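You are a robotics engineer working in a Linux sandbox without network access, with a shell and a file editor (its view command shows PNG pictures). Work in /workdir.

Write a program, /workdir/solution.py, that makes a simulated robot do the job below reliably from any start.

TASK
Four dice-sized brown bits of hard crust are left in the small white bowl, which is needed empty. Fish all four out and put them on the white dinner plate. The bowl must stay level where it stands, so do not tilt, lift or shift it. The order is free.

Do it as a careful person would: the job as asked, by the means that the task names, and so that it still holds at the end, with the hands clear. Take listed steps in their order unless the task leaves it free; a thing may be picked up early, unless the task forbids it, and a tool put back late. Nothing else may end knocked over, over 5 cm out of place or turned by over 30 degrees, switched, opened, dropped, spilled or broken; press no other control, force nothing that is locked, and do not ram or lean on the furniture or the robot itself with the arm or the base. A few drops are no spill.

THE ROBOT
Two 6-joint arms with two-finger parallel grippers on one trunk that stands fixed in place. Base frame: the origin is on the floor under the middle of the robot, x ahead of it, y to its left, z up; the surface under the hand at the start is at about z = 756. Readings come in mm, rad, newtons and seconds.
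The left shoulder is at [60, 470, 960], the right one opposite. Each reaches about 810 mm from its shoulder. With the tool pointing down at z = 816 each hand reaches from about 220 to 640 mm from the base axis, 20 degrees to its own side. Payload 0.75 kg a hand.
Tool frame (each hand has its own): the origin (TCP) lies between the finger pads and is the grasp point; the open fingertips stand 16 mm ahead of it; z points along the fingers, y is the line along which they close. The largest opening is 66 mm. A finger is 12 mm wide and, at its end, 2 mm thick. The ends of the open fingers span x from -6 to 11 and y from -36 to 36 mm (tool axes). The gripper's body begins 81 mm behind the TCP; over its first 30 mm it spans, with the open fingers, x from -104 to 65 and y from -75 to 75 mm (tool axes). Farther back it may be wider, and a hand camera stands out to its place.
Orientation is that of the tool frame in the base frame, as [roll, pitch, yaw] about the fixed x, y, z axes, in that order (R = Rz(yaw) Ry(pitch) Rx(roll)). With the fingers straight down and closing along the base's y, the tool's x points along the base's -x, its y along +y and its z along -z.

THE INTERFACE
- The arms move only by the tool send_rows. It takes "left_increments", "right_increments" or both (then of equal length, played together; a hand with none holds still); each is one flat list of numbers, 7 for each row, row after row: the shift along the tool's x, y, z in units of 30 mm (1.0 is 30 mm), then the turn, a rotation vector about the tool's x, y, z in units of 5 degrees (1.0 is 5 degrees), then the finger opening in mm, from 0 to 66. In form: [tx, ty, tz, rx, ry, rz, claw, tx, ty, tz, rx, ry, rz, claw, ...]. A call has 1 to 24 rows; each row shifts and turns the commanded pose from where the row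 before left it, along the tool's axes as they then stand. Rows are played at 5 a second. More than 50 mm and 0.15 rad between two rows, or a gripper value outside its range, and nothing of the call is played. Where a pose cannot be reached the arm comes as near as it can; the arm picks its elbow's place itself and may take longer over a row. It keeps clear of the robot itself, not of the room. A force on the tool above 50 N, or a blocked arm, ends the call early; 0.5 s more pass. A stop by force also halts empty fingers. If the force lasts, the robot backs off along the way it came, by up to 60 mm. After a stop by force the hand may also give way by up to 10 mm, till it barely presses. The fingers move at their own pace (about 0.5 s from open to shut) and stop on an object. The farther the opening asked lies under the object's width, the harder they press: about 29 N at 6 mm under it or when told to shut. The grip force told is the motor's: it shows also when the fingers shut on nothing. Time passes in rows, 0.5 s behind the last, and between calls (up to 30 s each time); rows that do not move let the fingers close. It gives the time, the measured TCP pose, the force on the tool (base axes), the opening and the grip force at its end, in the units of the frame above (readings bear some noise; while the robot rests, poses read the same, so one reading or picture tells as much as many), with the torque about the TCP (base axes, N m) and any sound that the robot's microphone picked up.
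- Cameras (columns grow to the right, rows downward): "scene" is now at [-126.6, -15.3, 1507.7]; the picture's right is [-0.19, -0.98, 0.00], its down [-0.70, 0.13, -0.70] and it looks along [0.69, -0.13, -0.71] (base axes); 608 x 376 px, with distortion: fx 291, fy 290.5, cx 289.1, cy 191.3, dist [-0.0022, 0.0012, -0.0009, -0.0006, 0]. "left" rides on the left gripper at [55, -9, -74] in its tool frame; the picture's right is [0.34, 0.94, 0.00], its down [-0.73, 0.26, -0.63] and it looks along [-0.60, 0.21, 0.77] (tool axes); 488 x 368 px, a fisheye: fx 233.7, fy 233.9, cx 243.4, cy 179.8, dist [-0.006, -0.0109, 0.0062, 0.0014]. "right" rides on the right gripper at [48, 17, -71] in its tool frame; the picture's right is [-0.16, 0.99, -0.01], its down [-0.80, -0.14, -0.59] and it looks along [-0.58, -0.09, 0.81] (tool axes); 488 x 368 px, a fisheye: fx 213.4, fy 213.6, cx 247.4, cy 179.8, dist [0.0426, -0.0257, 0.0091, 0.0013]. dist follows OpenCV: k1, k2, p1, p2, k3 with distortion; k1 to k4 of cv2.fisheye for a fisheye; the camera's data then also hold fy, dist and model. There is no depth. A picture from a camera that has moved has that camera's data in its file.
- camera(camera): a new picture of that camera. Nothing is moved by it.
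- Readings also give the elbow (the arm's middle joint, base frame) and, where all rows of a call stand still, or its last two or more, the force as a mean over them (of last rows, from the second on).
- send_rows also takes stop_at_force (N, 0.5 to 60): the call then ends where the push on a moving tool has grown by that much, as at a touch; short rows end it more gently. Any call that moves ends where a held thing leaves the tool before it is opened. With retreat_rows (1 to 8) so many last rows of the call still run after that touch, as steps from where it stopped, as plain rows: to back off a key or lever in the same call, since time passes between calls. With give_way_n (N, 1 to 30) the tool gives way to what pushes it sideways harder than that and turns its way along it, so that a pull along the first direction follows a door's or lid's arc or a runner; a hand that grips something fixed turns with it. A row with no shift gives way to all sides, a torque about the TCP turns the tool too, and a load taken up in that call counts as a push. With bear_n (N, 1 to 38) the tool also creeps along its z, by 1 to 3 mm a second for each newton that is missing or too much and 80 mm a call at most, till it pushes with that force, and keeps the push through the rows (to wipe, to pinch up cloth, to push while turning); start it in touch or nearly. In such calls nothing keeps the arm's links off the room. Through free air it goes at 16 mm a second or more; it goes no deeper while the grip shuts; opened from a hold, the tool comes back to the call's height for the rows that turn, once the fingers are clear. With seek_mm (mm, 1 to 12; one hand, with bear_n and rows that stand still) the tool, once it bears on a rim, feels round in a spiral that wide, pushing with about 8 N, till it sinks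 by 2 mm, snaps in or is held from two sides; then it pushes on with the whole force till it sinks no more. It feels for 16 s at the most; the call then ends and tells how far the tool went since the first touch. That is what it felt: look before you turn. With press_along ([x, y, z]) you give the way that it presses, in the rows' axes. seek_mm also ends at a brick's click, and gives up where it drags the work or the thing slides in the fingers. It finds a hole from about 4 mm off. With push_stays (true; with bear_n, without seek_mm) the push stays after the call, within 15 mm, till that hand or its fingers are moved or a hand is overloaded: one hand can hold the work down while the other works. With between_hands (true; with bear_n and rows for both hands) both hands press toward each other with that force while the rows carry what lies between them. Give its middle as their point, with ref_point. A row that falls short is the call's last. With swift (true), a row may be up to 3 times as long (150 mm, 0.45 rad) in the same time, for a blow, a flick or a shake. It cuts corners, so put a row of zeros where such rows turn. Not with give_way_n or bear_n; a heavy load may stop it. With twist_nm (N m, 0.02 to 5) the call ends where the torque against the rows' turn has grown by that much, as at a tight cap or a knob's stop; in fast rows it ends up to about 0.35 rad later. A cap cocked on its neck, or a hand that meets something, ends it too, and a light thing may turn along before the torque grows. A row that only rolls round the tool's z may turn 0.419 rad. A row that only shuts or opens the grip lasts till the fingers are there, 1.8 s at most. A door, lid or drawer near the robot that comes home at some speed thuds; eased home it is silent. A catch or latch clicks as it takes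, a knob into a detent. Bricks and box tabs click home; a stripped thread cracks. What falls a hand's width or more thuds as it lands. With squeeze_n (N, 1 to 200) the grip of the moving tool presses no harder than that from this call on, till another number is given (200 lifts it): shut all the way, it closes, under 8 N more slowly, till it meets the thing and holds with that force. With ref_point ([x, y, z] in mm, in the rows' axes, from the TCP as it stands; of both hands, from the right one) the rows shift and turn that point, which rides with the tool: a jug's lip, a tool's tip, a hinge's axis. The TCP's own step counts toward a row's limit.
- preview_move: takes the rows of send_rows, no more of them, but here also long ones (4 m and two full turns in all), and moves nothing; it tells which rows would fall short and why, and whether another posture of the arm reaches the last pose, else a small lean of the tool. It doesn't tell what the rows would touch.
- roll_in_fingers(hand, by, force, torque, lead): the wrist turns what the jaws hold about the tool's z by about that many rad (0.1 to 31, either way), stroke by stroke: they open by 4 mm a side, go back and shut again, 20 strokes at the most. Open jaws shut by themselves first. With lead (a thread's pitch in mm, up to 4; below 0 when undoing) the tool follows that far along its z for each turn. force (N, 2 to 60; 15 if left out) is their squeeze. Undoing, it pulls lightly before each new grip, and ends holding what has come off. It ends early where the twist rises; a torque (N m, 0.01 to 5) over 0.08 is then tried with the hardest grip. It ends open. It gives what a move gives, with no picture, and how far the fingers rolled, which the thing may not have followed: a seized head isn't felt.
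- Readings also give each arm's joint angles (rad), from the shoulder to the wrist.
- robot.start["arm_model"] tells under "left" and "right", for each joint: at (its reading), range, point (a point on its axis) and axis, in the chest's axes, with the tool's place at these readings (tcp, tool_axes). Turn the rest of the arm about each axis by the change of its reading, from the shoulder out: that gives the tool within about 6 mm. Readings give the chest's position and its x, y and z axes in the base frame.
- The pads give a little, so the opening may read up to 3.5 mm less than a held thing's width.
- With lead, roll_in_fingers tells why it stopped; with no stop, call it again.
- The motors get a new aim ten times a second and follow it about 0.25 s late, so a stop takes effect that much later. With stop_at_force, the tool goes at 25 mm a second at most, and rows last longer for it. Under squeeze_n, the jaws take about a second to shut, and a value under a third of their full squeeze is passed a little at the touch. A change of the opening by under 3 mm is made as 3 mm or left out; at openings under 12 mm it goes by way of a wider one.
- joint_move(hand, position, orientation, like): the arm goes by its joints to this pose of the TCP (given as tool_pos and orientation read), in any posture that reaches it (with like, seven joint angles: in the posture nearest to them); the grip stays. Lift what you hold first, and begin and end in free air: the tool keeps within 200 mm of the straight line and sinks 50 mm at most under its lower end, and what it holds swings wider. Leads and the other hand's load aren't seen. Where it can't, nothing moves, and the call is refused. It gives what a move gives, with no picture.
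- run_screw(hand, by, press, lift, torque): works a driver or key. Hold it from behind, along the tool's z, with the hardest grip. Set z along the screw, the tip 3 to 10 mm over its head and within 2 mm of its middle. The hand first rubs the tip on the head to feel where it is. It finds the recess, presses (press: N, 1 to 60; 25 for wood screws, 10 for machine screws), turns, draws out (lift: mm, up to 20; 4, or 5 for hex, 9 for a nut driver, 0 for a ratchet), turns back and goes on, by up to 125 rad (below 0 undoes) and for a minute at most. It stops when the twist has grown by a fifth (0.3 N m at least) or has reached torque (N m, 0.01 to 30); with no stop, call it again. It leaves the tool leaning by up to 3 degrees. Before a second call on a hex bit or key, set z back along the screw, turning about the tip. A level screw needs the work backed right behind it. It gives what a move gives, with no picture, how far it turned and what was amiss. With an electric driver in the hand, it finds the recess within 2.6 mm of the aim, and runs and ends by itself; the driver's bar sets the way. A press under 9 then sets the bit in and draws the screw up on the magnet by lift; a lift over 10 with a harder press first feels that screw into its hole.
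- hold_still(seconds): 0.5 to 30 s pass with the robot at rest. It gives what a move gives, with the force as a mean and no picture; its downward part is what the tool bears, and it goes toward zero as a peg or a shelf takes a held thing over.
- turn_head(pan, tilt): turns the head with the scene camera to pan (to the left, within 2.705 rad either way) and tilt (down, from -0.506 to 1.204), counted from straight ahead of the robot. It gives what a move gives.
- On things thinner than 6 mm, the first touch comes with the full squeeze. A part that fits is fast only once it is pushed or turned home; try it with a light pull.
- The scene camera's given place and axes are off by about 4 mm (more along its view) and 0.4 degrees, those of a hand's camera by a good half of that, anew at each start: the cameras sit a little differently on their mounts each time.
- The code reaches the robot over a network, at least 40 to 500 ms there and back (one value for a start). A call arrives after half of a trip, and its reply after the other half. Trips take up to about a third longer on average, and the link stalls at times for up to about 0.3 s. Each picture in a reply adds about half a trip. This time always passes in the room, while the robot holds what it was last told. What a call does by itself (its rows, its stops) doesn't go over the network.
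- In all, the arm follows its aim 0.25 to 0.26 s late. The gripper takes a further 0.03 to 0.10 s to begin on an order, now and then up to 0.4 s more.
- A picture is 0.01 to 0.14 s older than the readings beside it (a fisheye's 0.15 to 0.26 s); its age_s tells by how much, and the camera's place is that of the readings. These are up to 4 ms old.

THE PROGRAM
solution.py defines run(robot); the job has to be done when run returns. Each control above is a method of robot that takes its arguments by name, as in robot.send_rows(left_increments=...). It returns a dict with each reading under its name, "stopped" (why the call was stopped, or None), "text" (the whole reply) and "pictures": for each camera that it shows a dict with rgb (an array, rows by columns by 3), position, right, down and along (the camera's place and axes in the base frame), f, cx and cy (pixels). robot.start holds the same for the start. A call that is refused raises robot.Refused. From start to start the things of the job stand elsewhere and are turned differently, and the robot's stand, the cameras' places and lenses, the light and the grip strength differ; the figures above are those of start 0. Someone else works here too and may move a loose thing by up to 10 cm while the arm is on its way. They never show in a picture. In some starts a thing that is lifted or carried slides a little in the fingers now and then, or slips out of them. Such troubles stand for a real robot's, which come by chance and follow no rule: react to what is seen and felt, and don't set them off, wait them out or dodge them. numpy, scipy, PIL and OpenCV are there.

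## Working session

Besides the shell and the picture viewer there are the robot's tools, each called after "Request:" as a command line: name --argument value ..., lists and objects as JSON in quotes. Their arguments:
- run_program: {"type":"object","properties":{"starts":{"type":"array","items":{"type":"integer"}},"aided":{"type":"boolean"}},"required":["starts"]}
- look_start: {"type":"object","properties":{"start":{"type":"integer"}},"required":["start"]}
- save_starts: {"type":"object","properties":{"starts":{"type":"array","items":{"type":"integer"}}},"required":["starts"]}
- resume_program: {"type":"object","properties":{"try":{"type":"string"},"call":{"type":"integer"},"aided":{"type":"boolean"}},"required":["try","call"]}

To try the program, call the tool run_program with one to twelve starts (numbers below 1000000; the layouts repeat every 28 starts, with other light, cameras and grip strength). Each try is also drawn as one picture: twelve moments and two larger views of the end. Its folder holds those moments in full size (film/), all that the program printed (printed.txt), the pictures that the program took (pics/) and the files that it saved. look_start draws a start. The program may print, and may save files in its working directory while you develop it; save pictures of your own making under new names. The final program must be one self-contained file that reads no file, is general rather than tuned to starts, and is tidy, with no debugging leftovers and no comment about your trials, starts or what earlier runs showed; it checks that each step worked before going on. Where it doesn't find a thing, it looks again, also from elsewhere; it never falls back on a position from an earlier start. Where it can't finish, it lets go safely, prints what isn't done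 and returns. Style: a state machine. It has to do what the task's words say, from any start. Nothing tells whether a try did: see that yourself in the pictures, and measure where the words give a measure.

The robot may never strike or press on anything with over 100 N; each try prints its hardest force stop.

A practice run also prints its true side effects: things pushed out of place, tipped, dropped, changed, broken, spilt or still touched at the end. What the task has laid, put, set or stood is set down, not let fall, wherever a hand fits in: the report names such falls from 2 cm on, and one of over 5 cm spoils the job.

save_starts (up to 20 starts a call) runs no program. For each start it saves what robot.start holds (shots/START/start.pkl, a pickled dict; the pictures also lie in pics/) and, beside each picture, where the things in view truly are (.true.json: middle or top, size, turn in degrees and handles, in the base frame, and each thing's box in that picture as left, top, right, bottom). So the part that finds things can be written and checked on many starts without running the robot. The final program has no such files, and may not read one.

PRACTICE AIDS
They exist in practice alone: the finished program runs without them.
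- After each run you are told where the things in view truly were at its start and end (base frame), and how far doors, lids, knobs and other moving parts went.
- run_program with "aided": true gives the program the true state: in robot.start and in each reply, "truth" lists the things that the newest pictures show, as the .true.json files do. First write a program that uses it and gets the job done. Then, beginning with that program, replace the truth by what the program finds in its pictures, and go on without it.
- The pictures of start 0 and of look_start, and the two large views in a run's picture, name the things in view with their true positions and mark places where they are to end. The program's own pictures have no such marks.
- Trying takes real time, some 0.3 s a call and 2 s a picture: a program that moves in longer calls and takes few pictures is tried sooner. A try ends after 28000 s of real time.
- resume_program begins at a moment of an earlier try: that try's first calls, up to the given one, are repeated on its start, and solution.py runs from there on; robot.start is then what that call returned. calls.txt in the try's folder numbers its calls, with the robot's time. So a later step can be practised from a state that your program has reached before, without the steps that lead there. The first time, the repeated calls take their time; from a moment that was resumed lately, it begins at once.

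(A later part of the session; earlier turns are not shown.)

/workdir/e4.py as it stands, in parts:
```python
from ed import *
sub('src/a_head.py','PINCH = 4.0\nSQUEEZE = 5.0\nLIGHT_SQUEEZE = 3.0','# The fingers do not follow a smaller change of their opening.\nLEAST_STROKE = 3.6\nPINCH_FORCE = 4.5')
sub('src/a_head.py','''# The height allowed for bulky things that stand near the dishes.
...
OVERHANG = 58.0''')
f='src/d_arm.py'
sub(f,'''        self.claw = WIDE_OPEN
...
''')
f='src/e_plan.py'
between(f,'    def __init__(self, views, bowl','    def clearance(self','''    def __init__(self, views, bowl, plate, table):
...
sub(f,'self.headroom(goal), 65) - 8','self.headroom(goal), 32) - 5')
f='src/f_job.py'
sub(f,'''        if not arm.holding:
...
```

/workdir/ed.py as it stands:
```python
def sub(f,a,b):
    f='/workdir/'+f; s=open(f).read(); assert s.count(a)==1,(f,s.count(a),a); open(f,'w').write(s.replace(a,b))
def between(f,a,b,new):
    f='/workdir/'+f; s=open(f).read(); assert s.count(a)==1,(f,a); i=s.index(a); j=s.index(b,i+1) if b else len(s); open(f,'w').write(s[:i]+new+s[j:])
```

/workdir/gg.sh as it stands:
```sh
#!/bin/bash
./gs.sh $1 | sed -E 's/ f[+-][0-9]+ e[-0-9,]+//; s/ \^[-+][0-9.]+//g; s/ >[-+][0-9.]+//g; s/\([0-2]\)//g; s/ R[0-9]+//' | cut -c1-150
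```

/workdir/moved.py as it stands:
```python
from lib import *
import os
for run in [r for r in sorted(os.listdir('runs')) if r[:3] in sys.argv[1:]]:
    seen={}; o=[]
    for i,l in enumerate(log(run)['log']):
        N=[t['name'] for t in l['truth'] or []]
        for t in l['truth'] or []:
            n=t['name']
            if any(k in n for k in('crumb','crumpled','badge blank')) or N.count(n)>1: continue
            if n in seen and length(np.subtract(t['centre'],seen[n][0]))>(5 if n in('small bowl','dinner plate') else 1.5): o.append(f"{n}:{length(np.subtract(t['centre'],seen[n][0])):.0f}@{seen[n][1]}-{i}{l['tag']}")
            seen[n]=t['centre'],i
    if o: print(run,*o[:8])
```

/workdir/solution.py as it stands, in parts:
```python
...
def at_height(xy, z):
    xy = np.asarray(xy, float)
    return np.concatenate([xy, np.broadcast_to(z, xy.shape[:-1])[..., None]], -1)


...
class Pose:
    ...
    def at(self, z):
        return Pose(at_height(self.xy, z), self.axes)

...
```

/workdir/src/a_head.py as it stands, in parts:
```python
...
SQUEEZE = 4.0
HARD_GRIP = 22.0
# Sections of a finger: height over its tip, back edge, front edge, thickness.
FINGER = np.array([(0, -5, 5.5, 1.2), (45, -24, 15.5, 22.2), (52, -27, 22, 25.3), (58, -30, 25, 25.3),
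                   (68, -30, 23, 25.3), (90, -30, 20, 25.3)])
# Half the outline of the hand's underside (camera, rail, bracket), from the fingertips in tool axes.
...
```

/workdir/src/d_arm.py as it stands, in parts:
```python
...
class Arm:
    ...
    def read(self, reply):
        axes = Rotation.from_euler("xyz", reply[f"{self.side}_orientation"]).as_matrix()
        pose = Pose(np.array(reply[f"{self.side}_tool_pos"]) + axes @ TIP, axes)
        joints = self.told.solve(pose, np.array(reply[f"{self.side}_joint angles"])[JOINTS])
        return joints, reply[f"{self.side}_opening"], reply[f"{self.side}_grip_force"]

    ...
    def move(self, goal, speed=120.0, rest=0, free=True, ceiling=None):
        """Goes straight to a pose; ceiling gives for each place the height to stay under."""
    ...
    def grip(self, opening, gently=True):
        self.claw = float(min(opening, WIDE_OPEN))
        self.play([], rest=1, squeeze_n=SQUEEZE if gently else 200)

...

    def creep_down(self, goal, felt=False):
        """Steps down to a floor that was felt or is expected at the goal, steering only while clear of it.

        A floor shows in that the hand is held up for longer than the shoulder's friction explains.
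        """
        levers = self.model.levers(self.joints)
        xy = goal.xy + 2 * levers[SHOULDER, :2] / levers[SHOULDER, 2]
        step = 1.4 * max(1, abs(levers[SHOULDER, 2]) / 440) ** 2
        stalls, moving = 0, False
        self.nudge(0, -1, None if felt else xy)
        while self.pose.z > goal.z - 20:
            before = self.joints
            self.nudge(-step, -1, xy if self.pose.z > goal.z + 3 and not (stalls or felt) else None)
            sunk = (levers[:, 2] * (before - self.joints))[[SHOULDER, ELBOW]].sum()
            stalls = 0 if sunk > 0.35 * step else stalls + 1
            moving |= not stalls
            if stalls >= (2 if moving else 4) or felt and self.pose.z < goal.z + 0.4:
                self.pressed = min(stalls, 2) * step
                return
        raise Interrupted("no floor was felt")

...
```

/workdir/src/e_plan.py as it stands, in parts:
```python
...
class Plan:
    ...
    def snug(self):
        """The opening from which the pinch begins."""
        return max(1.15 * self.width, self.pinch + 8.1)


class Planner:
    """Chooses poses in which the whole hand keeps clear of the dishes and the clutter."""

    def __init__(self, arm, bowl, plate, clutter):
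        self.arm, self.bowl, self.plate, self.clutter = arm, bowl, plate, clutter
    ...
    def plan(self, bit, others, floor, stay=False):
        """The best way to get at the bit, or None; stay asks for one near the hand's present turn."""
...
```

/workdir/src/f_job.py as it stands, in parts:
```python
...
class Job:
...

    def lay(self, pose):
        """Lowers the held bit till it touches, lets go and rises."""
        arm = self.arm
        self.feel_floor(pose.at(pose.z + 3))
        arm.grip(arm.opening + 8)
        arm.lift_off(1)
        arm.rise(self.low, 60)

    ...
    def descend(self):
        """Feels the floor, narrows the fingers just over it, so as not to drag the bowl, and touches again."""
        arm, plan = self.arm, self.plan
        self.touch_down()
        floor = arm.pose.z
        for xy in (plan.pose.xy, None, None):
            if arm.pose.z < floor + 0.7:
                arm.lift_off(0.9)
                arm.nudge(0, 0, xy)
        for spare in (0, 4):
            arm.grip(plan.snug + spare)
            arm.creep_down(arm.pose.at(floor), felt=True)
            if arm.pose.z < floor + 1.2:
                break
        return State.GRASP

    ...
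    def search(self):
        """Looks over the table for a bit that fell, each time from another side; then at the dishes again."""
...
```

```bash
cd /workdir && cat > e.py <<'EOF'
from ed import *
between('src/f_job.py','    def lay(self, pose):','        arm.grip(arm.opening + 8)','''    def lay(self, pose):
        """Lowers the held bit to the floor without pressing it there, lets go and rises."""
        arm, pose = self.arm, pose.at(pose.z + self.plan.hang(pose.axes))
        arm.move(pose.at(pose.z + 7), 35, free=False)
        arm.creep_down(pose, known=True)
''')
sub('src/f_job.py','felt=True','known=True')
sub('src/e_plan.py','''        return max(1.15 * self.width, self.pinch + 8.1)
''','''        return max(1.15 * self.width, self.pinch + 8.1)

    def hang(self, axes):
        """How far the pinched bit reaches below the fingertips when the tool has these axes."""
        held = (at_height(self.bit.points, self.floor) - self.pose.tip) @ self.pose.axes
        return BIT_SAG - (held @ axes[2]).min()
''')
sub('src/a_head.py','''HARD_GRIP = 22.0
''','''HARD_GRIP = 22.0
# How far a pinched bit may sag between the fingers.
BIT_SAG = 5.5
''')
between('src/d_arm.py','    def creep_down(self, goal, felt=False):','        A floor shows','''    def creep_down(self, goal, known=False):
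        """Steps down to a floor that is known or only expected to be at the goal, steering while clear of it.

''')
sub('src/d_arm.py','None if felt else xy','None if known else xy')
sub('src/d_arm.py','(stalls or felt)','(stalls or known)')
sub('src/d_arm.py','or felt and self','or known and self')
EOF
python e.py; grep -n "felt" src/*.py; cat src/*.py dev.py > solution.py; ./gg.sh 051 | grep -E "start|\([0-9]+\)"
```

```text
src/d_arm.py:300:        raise Interrupted("no floor was felt")
src/f_job.py:137:        """Sets the fingertips on the floor as planned; the height felt also tells better where the bit is."""
runs/051_start40
32s l-9,0 w13/26 c21x13 a-18 r20 $0 o15.6 v+0.3 o11.0 g6(3) o11.0 g6 =11.0 ok B1
261s l14,3 w13/26 c18x12 a5 r34 $12 o16.1 v-0.1 o9.7 g5 t3 o6.4 g16(11) =6.4 FAIL B11
runs/051_start41
runs/051_start42
runs/051_start43
244s l0,0 w13/26 c20x12 a-3 r9 $2 o15.8 v+0.1 o10.8 g5(3) o10.8 g5 =10.8 ok B3
runs/051_start44
37s l17,-3 w15/28 c24x13 a-21 r34 $2 o16.7 v-0.5(3) o11.8 g4 o11.8 g4 =11.8 ok B1
runs/051_start45
484s l3,-20 w14/0 c23x13 a29 r31 $13 z+7.1 s21 r22 D1.0(4) =0.0 raked B4
615s l3,0 w16/29 c23x13 a21 r16 $14 o19.0 t144 v+0.2 o14.1 g3 t143 o6.2 g4(3) =6.2 ok B3
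runs/051_start46
195s l0,0 w19/32 c19x11 a88 r7 $1 o22.0 v-0.1 o17.1 g6(3) o17.1 g6 =17.1 ok B3
runs/051_start47
160s l-9,3 w17/30 c18x12 a89 r18 $4 o18.5 v-1.3 o15.9 g4 =10.6(7) FAIL B7
215s l23,3 w16/26 c20x12 a34 r36 $10 o19.6 v+3.0 o22.7 v-3.3 o10.8 g3(5) o10.8 g3 =10.8 ok B8
```

Request:
run_program --starts '[44]' --aided true

```text
start 44: the program ran to its end; ended at 404 s after 322 calls; force stops 0; side effects: none; picture: runs/052_start44/film.png
truly, at the start (base frame, mm): crumb of crust middle [429.0, 152.0, 759.0], turned -58.0 degrees; dinner plate middle [618.0, 255.0, 763.0], turned -174.0 degrees; crumb of crust middle [421.0, 196.0, 758.0], turned 7.0 degrees; crumb of crust middle [374.0, 141.0, 758.0], turned 81.0 degrees; crumb of crust middle [374.0, 180.0, 758.0], turned 12.0 degrees; small bowl middle [396.0, 168.0, 780.0], turned 93.0 degrees; eraser middle [393.0, 439.0, 756.0], turned -74.0 degrees; blank coaster middle [372.0, 314.0, 753.0], turned 85.0 degrees; crumpled paper middle [334.0, 504.0, 773.0], turned 133.0 degrees; whiteboard eraser middle [438.0, 550.0, 765.0], turned -97.0 degrees; glue stick cap middle [601.0, 497.0, 827.0], turned -87.0 degrees; crumpled paper middle [326.0, 585.0, 773.0], turned 93.0 degrees; tape roll middle [518.0, 554.0, 758.0], turned -87.0 degrees; glue stick middle [601.0, 497.0, 788.0], turned -87.0 degrees; badge press lever middle [616.0, 74.0, 867.0], turned to -0.0 degrees (shut 0.0, open 21.0); badge blank middle [599.0, -43.0, 755.0], turned -50.0 degrees
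truly, at the end (base frame, mm): crumb of crust middle [639.0, 246.0, 761.0], turned -8.0 degrees; dinner plate middle [617.0, 253.0, 763.0], turned -174.0 degrees; crumb of crust middle [603.0, 231.0, 761.0], turned -174.0 degrees; crumb of crust middle [589.0, 262.0, 760.0], turned 85.0 degrees; crumb of crust middle [627.0, 277.0, 760.0], turned 76.0 degrees; small bowl middle [393.0, 168.0, 780.0], turned 93.0 degrees; badge press lever middle [616.0, 74.0, 867.0], turned to -0.0 degrees (shut 0.0, open 21.0); heat press start button middle [762.0, 230.0, 767.0], slid to -0.0 (shut 0.0, open 2.0); gold bangle middle [685.0, 401.0, 755.0], turned -87.0 degrees; badge press middle [659.0, 73.0, 820.0], turned -91.0 degrees; glue stick cap middle [601.0, 497.0, 827.0], turned -87.0 degrees; glue stick middle [601.0, 497.0, 788.0], turned -87.0 degrees; heat press platen middle [864.0, 279.0, 809.0], turned to -0.0 degrees (shut 0.0, open 80.0); blank coaster middle [372.0, 314.0, 753.0], turned 85.0 degrees; heat press middle [862.0, 279.0, 780.0], turned -87.0 degrees; silver ring middle [795.0, 76.0, 754.0], turned -87.0 degrees
truly, parts that move: badge press lever turns from 0 (shut) to 21 (open) degrees: -0 at the start, -0 to -0 on the way, -0 at the end; label maker delete button slides from 0 (shut) to 2 (open) mm: -0 at the start, -0 to -0 on the way, -0 at the end; desk top drawer slides from 0 (shut) to 447 (open) mm: 0 at the start, 0 to 0 on the way, 0 at the end; heat press platen turns from 0 (shut) to 80 (open) degrees: -0 at the start, -0 to -0 on the way, -0 at the end; heat press start button slides from 0 (shut) to 2 (open) mm: -0 at the start, -0 to -0 on the way, -0 at the end
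LOCA1 APPR7 GRAS4 SET_4 RAKE2 bowl 3
```

```bash
cd /workdir && cat > lays.py <<'EOF'
import sys,re,glob
for f in sorted(glob.glob(f'runs/{sys.argv[1]}*/trace.txt')):
    L=open(f).read().split('\n'); st=None; o=[]
    for i,l in enumerate(L):
        m=re.match(r' *[\d.]+ ([A-Z_]+)$',l)
        if m: st=m[1]
        if st=='SET_DOWN' and ' grip ' in l:
            g=lambda l: re.search(r'\(\[(-?\d+), (-?\d+), (\d+)\], \S+ (\d+),',l)
            a,b=g(L[i-1]),g(l)
            if a and b: o.append(f"dz{int(a[3])-int(b[3])} t{a[4]}>{b[4]}")
    print(f[5:-10],*o,sep=' | ')
EOF
python lays.py 052; python moved.py 052
```

```text
052_start44 | dz4 t17>0 | dz4 t20>0 | dz4 t24>0 | dz1 t8>0
```

```bash
cd /workdir && ls && wc -l src/*.py && cat src/a_head.py src/f_job.py
```

```text
armmodel.py
bowlmoves.py
brief.sh
callat.py
cam.py
crumbs.py
dev.py
drift.py
drift2.py
drop.py
e.py
e1.py
e2.py
e3.py
e4.py
ed.py
exp10.py
exp11.py
exp2.py
exp3.py
exp4.py
exp5.py
exp6.py
exp7.py
exp8.py
exp9.py
explib.py
gg.sh
gs.sh
gstat.py
jshow.py
kin.py
lays.py
lib.py
mk_tab.py
moved.py
old
one.py
pics
pm.py
runs
seg.sh
segs.sh
sheet.py
shots
show.py
showbits.py
solution.py
src
start0
t_along.py
t_cal.py
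t_cam.py
t_clut.py
t_corr.py
t_dbg.py
t_drag.py
t_drag2.py
t_drag3.py
t_drag4.py
t_lay.py
t_lay2.py
t_off.py
t_place.py
t_plan.py
t_pnp.py
t_pnp2.py
t_rim.py
t_rival.py
t_scene.py
t_shape.py
t_shape2.py
t_tab.py
t_tab0.py
t_tab2.py
t_tab3.py
t_tab4.py
t_tab5.py
t_tall.py
t_wall.py
tabcases.pkl
tools_common.py
   64 src/a_head.py
  118 src/b_geometry.py
  306 src/c_vision.py
  320 src/d_arm.py
  181 src/e_plan.py
  408 src/f_job.py
 1397 total
"""Fish four bits of crust out of a small bowl and set them down on a dinner plate.

The scene camera finds the two dishes; the hand camera then measures the bowl and
guides the fingertips to each bit. Floors are found by touch. Lengths are in mm and
angles in rad throughout.
"""
from collections import Counter
from copy import copy
from dataclasses import dataclass, field, replace
from enum import Enum, auto
from functools import cache, cached_property

import cv2
import numpy as np
from scipy import ndimage
from scipy.optimize import least_squares, linear_sum_assignment
from scipy.spatial.transform import Rotation

# The robot.
JOINTS = [0, 1, 3, 4, 5, 6]
SHOULDER, ELBOW, WRIST = 1, 2, [3, 4]
JITTER = np.array([2.0, 3.0, 5.0, 2.5, 3.5, 3.0]) / 1000
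LEAST_ELBOW_BEND = 0.68
MOST_ROLL = 2.8
TIP = np.array([3.0, 0.0, 16.0])
WIDE_OPEN = 66.0
# A hard grip would shoot a bit away, so it is pinched lightly, from close by and toward an
# opening that is not much too small for its breadth or its length.
SIDE_PINCH = 4.5
END_PINCH = 10.5
SQUEEZE = 4.0
HARD_GRIP = 22.0
# How far a pinched bit may sag between the fingers.
BIT_SAG = 5.5
# Sections of a finger: height over its tip, back edge, front edge, thickness.
FINGER = np.array([(0, -5, 5.5, 1.2), (45, -24, 15.5, 22.2), (52, -27, 22, 25.3), (58, -30, 25, 25.3),
                   (68, -30, 23, 25.3), (90, -30, 20, 25.3)])
# Half the outline of the hand's underside (camera, rail, bracket), from the fingertips in tool axes.
PALM = np.array([(64, 0, -80), (64, 30, -80), (22, 35, -95), (22, 75, -95), (-35, 75, -95),
                 (-42, 35, -97), (-48, 35, -112), (-120, 35, -112), (-120, 0, -112)])

# Rough sizes, which serve only to begin the search.
TABLE = 760.0
BOWL_RADIUS = 69.0
BOWL_SHAPE = 0.76
PLATE_RADIUS = 92.0
PLATE_HEIGHT = 24.0
WALL = 6.5
BASE = 4.5
LIP = 5.5
BITS = 4
BIT_HEIGHT = 8.0
BIT_AREA = 170.0
# The height allowed for bulky things that stand near the dishes, and how far they may overhang.
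TALL = 260.0
OVERHANG = 58.0

# Colours: the least light of anything pale, and what tells white from brown in logarithmic red, green, blue.
DARK = 65
PALE = np.float32([-0.5, -0.5, 1])

# Plans are weighed by a cost; an upright pinch across a bit with room all round costs nothing.
RAKE_COST = 5.5
MOST_COST = 150.0


# ---------------------------------------------------------------- the state machine

class State(Enum):
    LOCATE = auto()
    SURVEY = auto()
    CHECK_BOWL = auto()
    APPROACH = auto()
    ALIGN = auto()
    RAKE = auto()
    DESCEND = auto()
    GRASP = auto()
    LIFT = auto()
    CARRY = auto()
    SET_DOWN = auto()
    CHECK_PLATE = auto()
    SEARCH = auto()
    RECOVER = auto()
    GIVE_UP = auto()
    WITHDRAW = auto()
    DONE = auto()


class Job:
    """Each state is the method of that name; it checks its own outcome and returns the next state."""
    MOST_VISITS = 30

    def __init__(self, robot):
        self.robot = robot
        self.arms = [Arm(robot, side) for side in ("left", "right")]
        self.scenes = [View(robot.start["pictures"]["scene"])]
        self.bowl, self.plate = ROUGH_BOWL, ROUGH_PLATE
        self.planner = self.plan = self.close_up = self.spot = None
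        self.in_bowl, self.on_plate, self.laid, self.slips, self.floors = [], [], [], [], []
        self.vain_searches = 0
        self.visits = Counter()

    def run(self):
        state = State.LOCATE
        while state is not State.DONE:
            self.visits[state] += 1
            if self.visits[state] > self.MOST_VISITS:
                state = State.GIVE_UP
            try:
                state = getattr(self, state.name.lower())()
            except (Interrupted, self.robot.Refused) as trouble:
                print(f"{state.name} was interrupted: {trouble}")
                state = {State.GIVE_UP: State.WITHDRAW, State.WITHDRAW: State.DONE}.get(state, State.RECOVER)

    # ------------------------------------------------------------ helpers

    @property
    def table(self):
        return self.bowl.floor - BASE

    @property
    def low(self):
        """The height at which the fingertips pass just over the bowl."""
        return self.bowl.rim + 22

    @property
    def high(self):
        """The height from which the hand camera takes in a whole dish."""
        return self.table + 175

    def ceiling(self, xy):
        """A bit is carried as low as the rims allow."""
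        return np.interp(length(xy - self.bowl.xy) - self.bowl.radius, [28, 55], [self.low, self.plate.rim + 22])

    def scene(self):
        self.scenes.append(View(self.robot.camera(camera="scene")["pictures"]["scene"]))
        return self.scenes[-1]

    def sight_dishes(self, view):
        """Finds both dishes in a picture of the scene camera."""
        centres = disc(np.zeros(2), 1300, 7.0)
        reach = np.min([length(centres - arm.model.shoulder[:2]) for arm in self.arms], axis=0)
        centres = centres[(reach < 780) & (centres[:, 0] > 150) & view.shows(view.project(at_height(centres, TABLE)))]
        bowl = find_dish(view, ROUGH_BOWL, centres, 0.14)
        plate = bowl and find_dish(view, ROUGH_PLATE, centres[length(centres - bowl.xy) > 140], 0.12)
        if plate:
            self.bowl, self.plate = replace(bowl, side=0.0), plate
        return bool(plate)

    def track(self, dish, view, resize=False):
        """Finds a dish again in a picture of the hand camera, also where it was moved."""
        found = find_dish(view, dish, disc(dish.xy, 130, 6.0), 0.2 if resize else 0.13)
        if found:
            dish.xy, dish.radius = found.xy, found.radius if resize else dish.radius
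        return bool(found)

    def bits_round(self, view, xy, floor):
        """The bits in the bowl, or on the table round a place outside it; the nearest comes first."""
        bits = bits_in(view, self.bowl, floor) if self.bowl.holds(xy) else self.strays(view, xy, 50, floor)
        return sorted(bits, key=lambda bit: length(bit.xy - xy))

    def strays(self, view, xy, radius, table):
        bits = bits_on_table(view, xy, radius, table, [self.bowl, self.plate])
        return [bit for bit in bits if self.planner.clutter.beside(bit.points).mean() > 12]

    def follow_bit(self, floor):
        """Shifts the plan to where the close-up shows its bit on a floor of that height; False if it is gone."""
        plan = self.plan
        bits = self.bits_round(self.close_up, plan.bit.xy, floor)
        if not bits or length(bits[0].xy - plan.bit.xy) > 7:
            return False
        plan.pose.tip += at_height(bits[0].xy - plan.bit.xy, floor - plan.floor)
        plan.bit, plan.floor = replace(bits[0], attempts=plan.bit.attempts), floor
        return True

    def park(self, arm):
        side = np.sign(arm.model.shoulder[1])
        arm.rise(TABLE + TALL + 20)
        arm.move(arm.model.upright(arm.model.shoulder[:2] + [230, -120 * side], TABLE + TALL + 25, -0.4 * side))

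    def travel(self, goal, lowest):
        for pose in self.planner.route(goal, lowest):
            self.arm.move(pose, 150, rest=int(pose is goal))

    def look_at(self, xy, swing=0.0):
        """A picture of that place from high above, after turning the hand by swing."""
        arm, heading = self.arm, self.arm.pose.heading + swing
        if not arm.holding:
            arm.claw = WIDE_OPEN
        self.travel(arm.model.upright(xy + 5 * unit(heading), self.high, heading, self.high - self.table), self.low)
        return arm.look()

    def feel_floor(self, pose):
        """Comes down to a pose that should rest on a floor; gives how much higher it does."""
        self.arm.move(pose.at(pose.z + (9 if len(self.floors) > 1 else 13)), 35, free=False)
        self.arm.creep_down(pose)
        return self.arm.pose.z - pose.z

    def touch_down(self):
        """Sets the fingertips on the floor as planned; the height felt also tells better where the bit is."""
        floor = self.plan.floor + self.feel_floor(self.plan.pose)
        if self.bowl.holds(self.plan.bit.xy):
            self.note_floor(floor)
        self.follow_bit(floor)

    def holds_well(self):
        """Whether the bit is held neither by a thin edge nor too hard; less is asked after failed attempts."""
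        arm, failures = self.arm, sum(plan.slipped for plan in self.plan.bit.attempts)
        return (arm.holding and arm.opening > arm.claw + 3 - 0.6 * failures
                and arm.grip_force < HARD_GRIP + 3 * failures)

    def lay(self, pose):
        """Lowers the held bit to the floor without pressing it there, lets go and rises."""
        arm, pose = self.arm, pose.at(pose.z + self.plan.hang(pose.axes))
        arm.move(pose.at(pose.z + 7), 35, free=False)
        arm.creep_down(pose, known=True)
        arm.grip(arm.opening + 8)
        arm.lift_off(1)
        arm.rise(self.low, 60)

    def put_back(self):
        """Returns a held bit to the bowl."""
        if self.arm.holding:
            self.track(self.bowl, self.look_at(self.bowl.xy))
            spot = self.planner.placing(self.bowl, [])
            if spot:
                self.travel(self.arm.model.within_reach(spot.at(self.low)), self.low)
                self.lay(spot)

    def calibrate(self, shots):
        """Finds the hand's tilt and the bowl's rim on which shots from different heights agree."""
        arm, bowl = self.arm, self.bowl

        def misses(change, zero, sights):
            arm.model.zero = zero.copy()
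            arm.model.correct(shots[1].joints, change[:2] / 100)
            cameras = [arm.camera(shot) for shot in shots]
            rims = [meet_level(eye, rays @ axes.T, bowl.rim + change[4]) for (eye, axes), rays in zip(cameras, sights)]
            return length(np.concatenate(rims) - bowl.xy - change[2:4]) - bowl.radius - change[5]

        for _ in range(3):
            views = [arm.develop(shot) for shot in shots]
            found = [find_dish(view, bowl, disc(bowl.xy, 50, 5.0), 0.2) for view in views]
            if not all(found):
                return False
            sights = [(at_height(rim_edges(view, dish, 5)[0], dish.rim) - view.position) @ view.axes
                      for view, dish in zip(views, found)]
            given, bounds = (arm.model.zero, sights), np.array([9, 9, 80, 80, 30, 15])
            change = least_squares(misses, np.zeros(6), bounds=(-bounds, bounds), loss="soft_l1", args=given).x
            error = np.percentile(np.abs(misses(change, *given)), 70)
            bowl.xy, bowl.rim, bowl.radius = bowl.xy + change[2:4], bowl.rim + change[4], bowl.radius + change[5]
        table = bowl.rim - BOWL_SHAPE * bowl.radius
        plausible = abs(table - TABLE) < 35 and np.abs(arm.model.zero - arm.told.zero).max() < 0.3
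        return plausible and error < 0.7 + 0.7 * self.visits[State.SURVEY]

    def note_floor(self, z):
        self.floors.append(z)
        self.bowl.floor = self.plate.floor = np.median(self.floors)
        self.plate.rim = self.table + PLATE_HEIGHT

    # ------------------------------------------------------------ states

    def locate(self):
        self.put_back()
        self.planner = self.plan = None
        if self.sight_dishes(self.scene()):
            return State.SURVEY
        for arm in self.arms:
            self.park(arm)
        pan, tilt = self.robot.start["head pan, tilt"]
        for direction in (pan, 0.0, 0.8, -0.8):
            self.robot.turn_head(pan=direction, tilt=tilt)
            if self.sight_dishes(self.scene()):
                return State.SURVEY
        return State.GIVE_UP

    def survey(self):
        arm, idle = sorted(self.arms, key=lambda arm: length(arm.model.shoulder[:2] - self.plate.xy))
        self.arm, top = arm, TABLE + TALL + 10
        self.park(idle)
        self.scene()
        arm.grip(0, gently=False)
        arm.rise(top)
        arm.move(arm.model.upright(self.bowl.xy, top, arm.model.outward(self.bowl.xy)), rest=1)
        self.scene()
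        shots = [arm.shoot()]
        if not self.track(self.bowl, arm.develop(shots[0]), resize=True):
            return State.LOCATE
        arm.grip(WIDE_OPEN, gently=False)
        over = Pose(at_height(self.bowl.xy - 12 * unit(arm.pose.heading) - 70 * arm.pose.lean, top), arm.pose.axes)
        for height in (22, 100):
            arm.move(arm.model.within_reach(over.at(self.low + height)), rest=1)
            self.scene()
            shots.append(arm.shoot())
        if not self.calibrate(shots):
            arm.model.zero = arm.told.zero.copy()
            return State.LOCATE
        self.floors = []
        self.note_floor(self.bowl.rim - BOWL_SHAPE * self.bowl.radius + BASE)
        self.planner = Planner(arm, self.bowl, self.plate, Clutter(self.scenes, self.bowl, self.plate, self.table))
        return State.CHECK_BOWL

    def check_bowl(self):
        view = self.look_at(self.bowl.xy)
        if not self.track(self.bowl, view):
            return State.LOCATE
        if length(self.bowl.xy - self.arm.pose.xy) > 50 + self.arm.model.hand_length * length(self.arm.pose.lean):
            return State.CHECK_BOWL
        self.in_bowl = recognise(bits_in(view, self.bowl, self.bowl.floor), self.in_bowl)
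        if not self.in_bowl:
            return State.CHECK_PLATE
        self.plan = self.planner.best_plan(self.in_bowl, self.bowl.floor)
        return State.APPROACH if self.plan else State.SEARCH

    def approach(self):
        plan, before = self.plan, self.bowl.xy
        inside = self.bowl.holds(plan.bit.xy)
        self.travel(self.arm.model.within_reach(plan.pose.at(self.low)), self.arm.pose.z - 30)
        view = self.arm.look()
        if inside and (not self.track(self.bowl, view) or length(self.bowl.xy - before) > 25):
            return State.CHECK_BOWL
        expected = plan.bit.xy + self.bowl.xy - before
        bits = self.bits_round(view, expected, plan.floor)
        if not bits or length(bits[0].xy - expected) > 18:
            return State.CHECK_BOWL
        bits[0].attempts = plan.bit.attempts
        closer = self.planner.plan(bits[0], bits[1:], plan.floor, stay=True)
        if closer and closer.cost < plan.cost + 5:
            self.plan = closer
            return State.ALIGN
        self.plan = self.planner.plan(bits[0], bits[1:], plan.floor)
        return State.APPROACH if self.plan else State.CHECK_BOWL

    def align(self):
        arm, plan = self.arm, self.plan
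        arm.grip(plan.opening, gently=False)
        arm.move(arm.model.within_reach(plan.pose.at(self.low - 10)), 50)
        arm.move(plan.pose.at(plan.pose.z + 26), 50, rest=1)
        self.close_up = arm.look()
        if not self.follow_bit(plan.floor) and self.bowl.holds(plan.bit.xy):
            return State.RECOVER
        return State.DESCEND if plan.stroke is None else State.RAKE

    def rake(self):
        """Draws a bit that lies badly toward the middle of the bowl, but stops if the bowl begins to come along."""
        arm, plan = self.arm, self.plan
        plan.bit.attempts.append(plan)
        self.touch_down()
        arm.lift_off(1.0)
        first, push = arm.look(), unit(bearing(plan.stroke))
        for aim in arm.skimming(plan.stroke):
            arm.play([aim])
            if rim_drift(first, arm.look(), self.bowl, push) > 1.8:
                self.planner.drags += push
                break
        arm.rise(self.low, 60)
        return State.CHECK_BOWL

    def descend(self):
        """Feels the floor, narrows the fingers just over it, so as not to drag the bowl, and touches again."""
        arm, plan = self.arm, self.plan
        self.touch_down()
        floor = arm.pose.z
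        for xy in (plan.pose.xy, None, None):
            if arm.pose.z < floor + 0.7:
                arm.lift_off(0.9)
                arm.nudge(0, 0, xy)
        for spare in (0, 4):
            arm.grip(plan.snug + spare)
            arm.creep_down(arm.pose.at(floor), known=True)
            if arm.pose.z < floor + 1.2:
                break
        return State.GRASP

    def grasp(self):
        self.arm.grip(self.plan.pinch)
        return State.LIFT if self.holds_well() else State.RECOVER

    def lift(self):
        """Tries the hold close over the floor, and draws the bit away from the wall before raising it."""
        arm, plan = self.arm, self.plan
        arm.lift_off(2.5)
        if not self.holds_well():
            return State.RECOVER
        if self.bowl.holds(plan.bit.xy):
            arm.move(arm.pose.at(plan.pose.z + 10), 25, free=False)
            middle = arm.model.upright(self.bowl.xy, plan.pose.z + 15, arm.pose.heading)
            if self.planner.headroom(middle) > 25:
                arm.move(arm.pose.toward(middle, 0.7), 25, free=False)
        if not self.holds_well():
            return State.RECOVER
        arm.rise(self.low, 50)
        return State.CARRY if arm.holding else State.RECOVER

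    def carry(self):
        arm, before = self.arm, self.plate.xy
        self.spot = self.planner.placing(self.plate, [before + place for place in self.on_plate + self.laid])
        if self.spot is None:
            return State.LOCATE
        way = self.planner.route(arm.model.within_reach(self.spot.at(self.low)), self.low)
        level = max(pose.z for pose in [arm.pose, *way]) < self.low + 12 and self.bowl.holds(arm.pose.xy)
        for pose in way:
            arm.move(pose, 110, rest=1, ceiling=self.ceiling if level else None)
        if not arm.holding:
            return State.RECOVER
        if not self.track(self.plate, arm.look()) or length(self.plate.xy - before) > 25:
            return State.CHECK_PLATE
        self.spot.tip[:2] += self.plate.xy - before
        return State.SET_DOWN

    def set_down(self):
        arm, spot = self.arm, self.spot
        spot = arm.model.within_reach(spot.at(spot.z + 28)).at(spot.z)
        arm.move(spot.at(spot.z + 28), 60, rest=1)
        if has_moved(arm.look(), self.plate):
            return State.CHECK_PLATE
        self.laid.append(spot.xy - self.plate.xy)
        self.lay(spot)
        return State.CHECK_PLATE

    def check_plate(self):
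        view = self.look_at(self.plate.xy)
        if not self.track(self.plate, view):
            return State.LOCATE
        self.on_plate = [bit.xy - self.plate.xy for bit in bits_in(view, self.plate, self.plate.floor)]
        if self.arm.holding:
            return State.CARRY
        if self.in_bowl:
            return State.CHECK_BOWL
        return State.WITHDRAW if len(self.on_plate) >= BITS else State.SEARCH

    def search(self):
        """Looks over the table for a bit that fell, each time from another side; then at the dishes again."""
        if self.vain_searches == 6:
            return State.GIVE_UP
        for index, xy in enumerate([*self.slips, (self.bowl.xy + self.plate.xy) / 2]):
            view = self.look_at(xy, 0.0 if index else 1.7)
            self.plan = self.planner.best_plan(self.strays(view, xy, 140, self.table), self.table)
            if self.plan:
                return State.APPROACH
        self.vain_searches += 1
        return State.CHECK_BOWL

    def recover(self):
        """Lets go of what is still near the floor, and takes the hand up clear of the dishes."""
        arm = self.arm
        if self.plan:
            self.plan.slipped = arm.pinching
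            self.plan.bit.attempts.append(self.plan)
            if arm.pinching and arm.pose.z < self.plan.floor + 18:
                arm.grip(self.plan.snug + 2.5)
            elif arm.pinching and not arm.holding:
                self.slips.append(arm.pose.xy)
        arm.rise(max(arm.pose.z + 10, self.low), 60)
        if not self.planner:
            return State.LOCATE
        return State.CARRY if arm.holding else State.CHECK_BOWL

    def give_up(self):
        print(f"Not done: {len(self.on_plate)} of the {BITS} bits were last seen on the plate, "
              f"{len(self.in_bowl)} in the bowl." if self.planner else "Not done: the dishes were not found.")
        self.put_back()
        return State.WITHDRAW

    def withdraw(self):
        self.arm.rise(self.high)
        return State.DONE


def run(robot):
    Job(robot).run()
```

```bash
cd /workdir && cp -r src old/src_052 && cat src/*.py > solution.py && python -c "import ast;ast.parse(open('solution.py').read())" && grep -n "truth\|open(\|pickle\|np.save\|imwrite" solution.py; wc -l solution.py
```

```text
1397 solution.py
```

Request:
run_program --starts '[48]'

```text
start 48: the program ran to its end; ended at 641 s after 507 calls; force stops 2, the hardest at 50 N; side effects: none; picture: runs/053_start48/film.png
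truly, at the start (base frame, mm): crumb of crust middle [391.0, 171.0, 774.0], turned 114.0 degrees; dinner plate middle [616.0, 233.0, 778.0], turned -75.0 degrees; crumb of crust middle [394.0, 209.0, 774.0], turned 68.0 degrees; crumb of crust middle [348.0, 166.0, 774.0], turned 60.0 degrees; crumb of crust middle [342.0, 214.0, 774.0], turned 135.0 degrees; small bowl middle [372.0, 187.0, 794.0], turned 75.0 degrees; crumpled paper middle [346.0, 470.0, 789.0], turned 113.0 degrees; blank coaster middle [386.0, 357.0, 769.0], turned 102.0 degrees; eraser middle [473.0, 454.0, 777.0], turned -47.0 degrees; badge press lever middle [643.0, 56.0, 883.0], turned to -0.0 degrees (shut 0.0, open 21.0); badge blank middle [588.0, -67.0, 771.0], turned -88.0 degrees; crumpled paper middle [343.0, 592.0, 789.0], turned 92.0 degrees; whiteboard eraser middle [454.0, 556.0, 781.0], turned -98.0 degrees; nail polish cap middle [603.0, -149.0, 823.0], turned -88.0 degrees; nail polish bottle middle [603.0, -149.0, 789.0], turned -88.0 degrees; glue stick cap middle [616.0, 501.0, 843.0], turned -88.0 degrees
truly, at the end (base frame, mm): crumb of crust middle [621.0, 258.0, 776.0], turned 134.0 degrees; dinner plate middle [616.0, 233.0, 778.0], turned -75.0 degrees; crumb of crust middle [587.0, 252.0, 776.0], turned 69.0 degrees; crumb of crust middle [596.0, 214.0, 776.0], turned 38.0 degrees; crumb of crust middle [631.0, 226.0, 774.0], turned 10.0 degrees; small bowl middle [371.0, 190.0, 794.0], turned 74.0 degrees; badge press lever middle [643.0, 56.0, 883.0], turned to -0.0 degrees (shut 0.0, open 21.0); heat press start button middle [774.0, 232.0, 783.0], slid to -0.0 (shut 0.0, open 2.0); gold bangle middle [699.0, 404.0, 770.0], turned -88.0 degrees; badge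 press middle [686.0, 57.0, 836.0], turned -88.0 degrees; glue stick cap middle [616.0, 501.0, 843.0], turned -88.0 degrees; glue stick middle [616.0, 501.0, 804.0], turned -88.0 degrees; eraser middle [473.0, 454.0, 777.0], turned -47.0 degrees; blank coaster middle [386.0, 357.0, 769.0], turned 102.0 degrees; heat press platen middle [877.0, 280.0, 825.0], turned to -0.0 degrees (shut 0.0, open 80.0); heat press middle [875.0, 280.0, 796.0], turned -88.0 degrees
truly, parts that move: badge press lever turns from 0 (shut) to 21 (open) degrees: -0 at the start, -0 to -0 on the way, -0 at the end; label maker delete button slides from 0 (shut) to 2 (open) mm: -0 at the start, -0 to -0 on the way, -0 at the end; desk top drawer slides from 0 (shut) to 447 (open) mm: 27.1 at the start, 27.1 to 27.1 on the way, 27.1 at the end; heat press start button slides from 0 (shut) to 2 (open) mm: -0 at the start, -0 to -0 on the way, -0 at the end; heat press platen turns from 0 (shut) to 80 (open) degrees: -0 at the start, -0 to -0 on the way, -0 at the end; label maker x key slides from 0 (shut) to 2 (open) mm: -0 at the start, -0 to -0 on the way, -0 at the end; label maker z key slides from 0 (shut) to 2 (open) mm: -0 at the start, -0 to -0 on the way, -0 at the end; label maker c key slides from 0 (shut) to 2 (open) mm: -0 at the start, -0 to -0 on the way, -0 at the end
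LIFT was interrupted: stopped in row 6 (left hand): the held thing left the tool; the commanded pose is now the measured one
LIFT was interrupted: stopped in row 1 (left hand): the force on the tool passed its limit at 50 N (the readings are from after the stop); the commanded pose is now the measured one
CARRY was interrupted: stopped in row 8 (left hand): the held thing left the tool; the commanded pose is now the measured one
LIFT was interrupted: stopped in row 1 (left hand): the force on the tool passed its limit at 50 N (the readings are from after the stop); the commanded pose is now the measured one
LIFT was interrupted: stopped in row 1 (left hand): the held thing left the tool; the commanded pose is now the measured one
```

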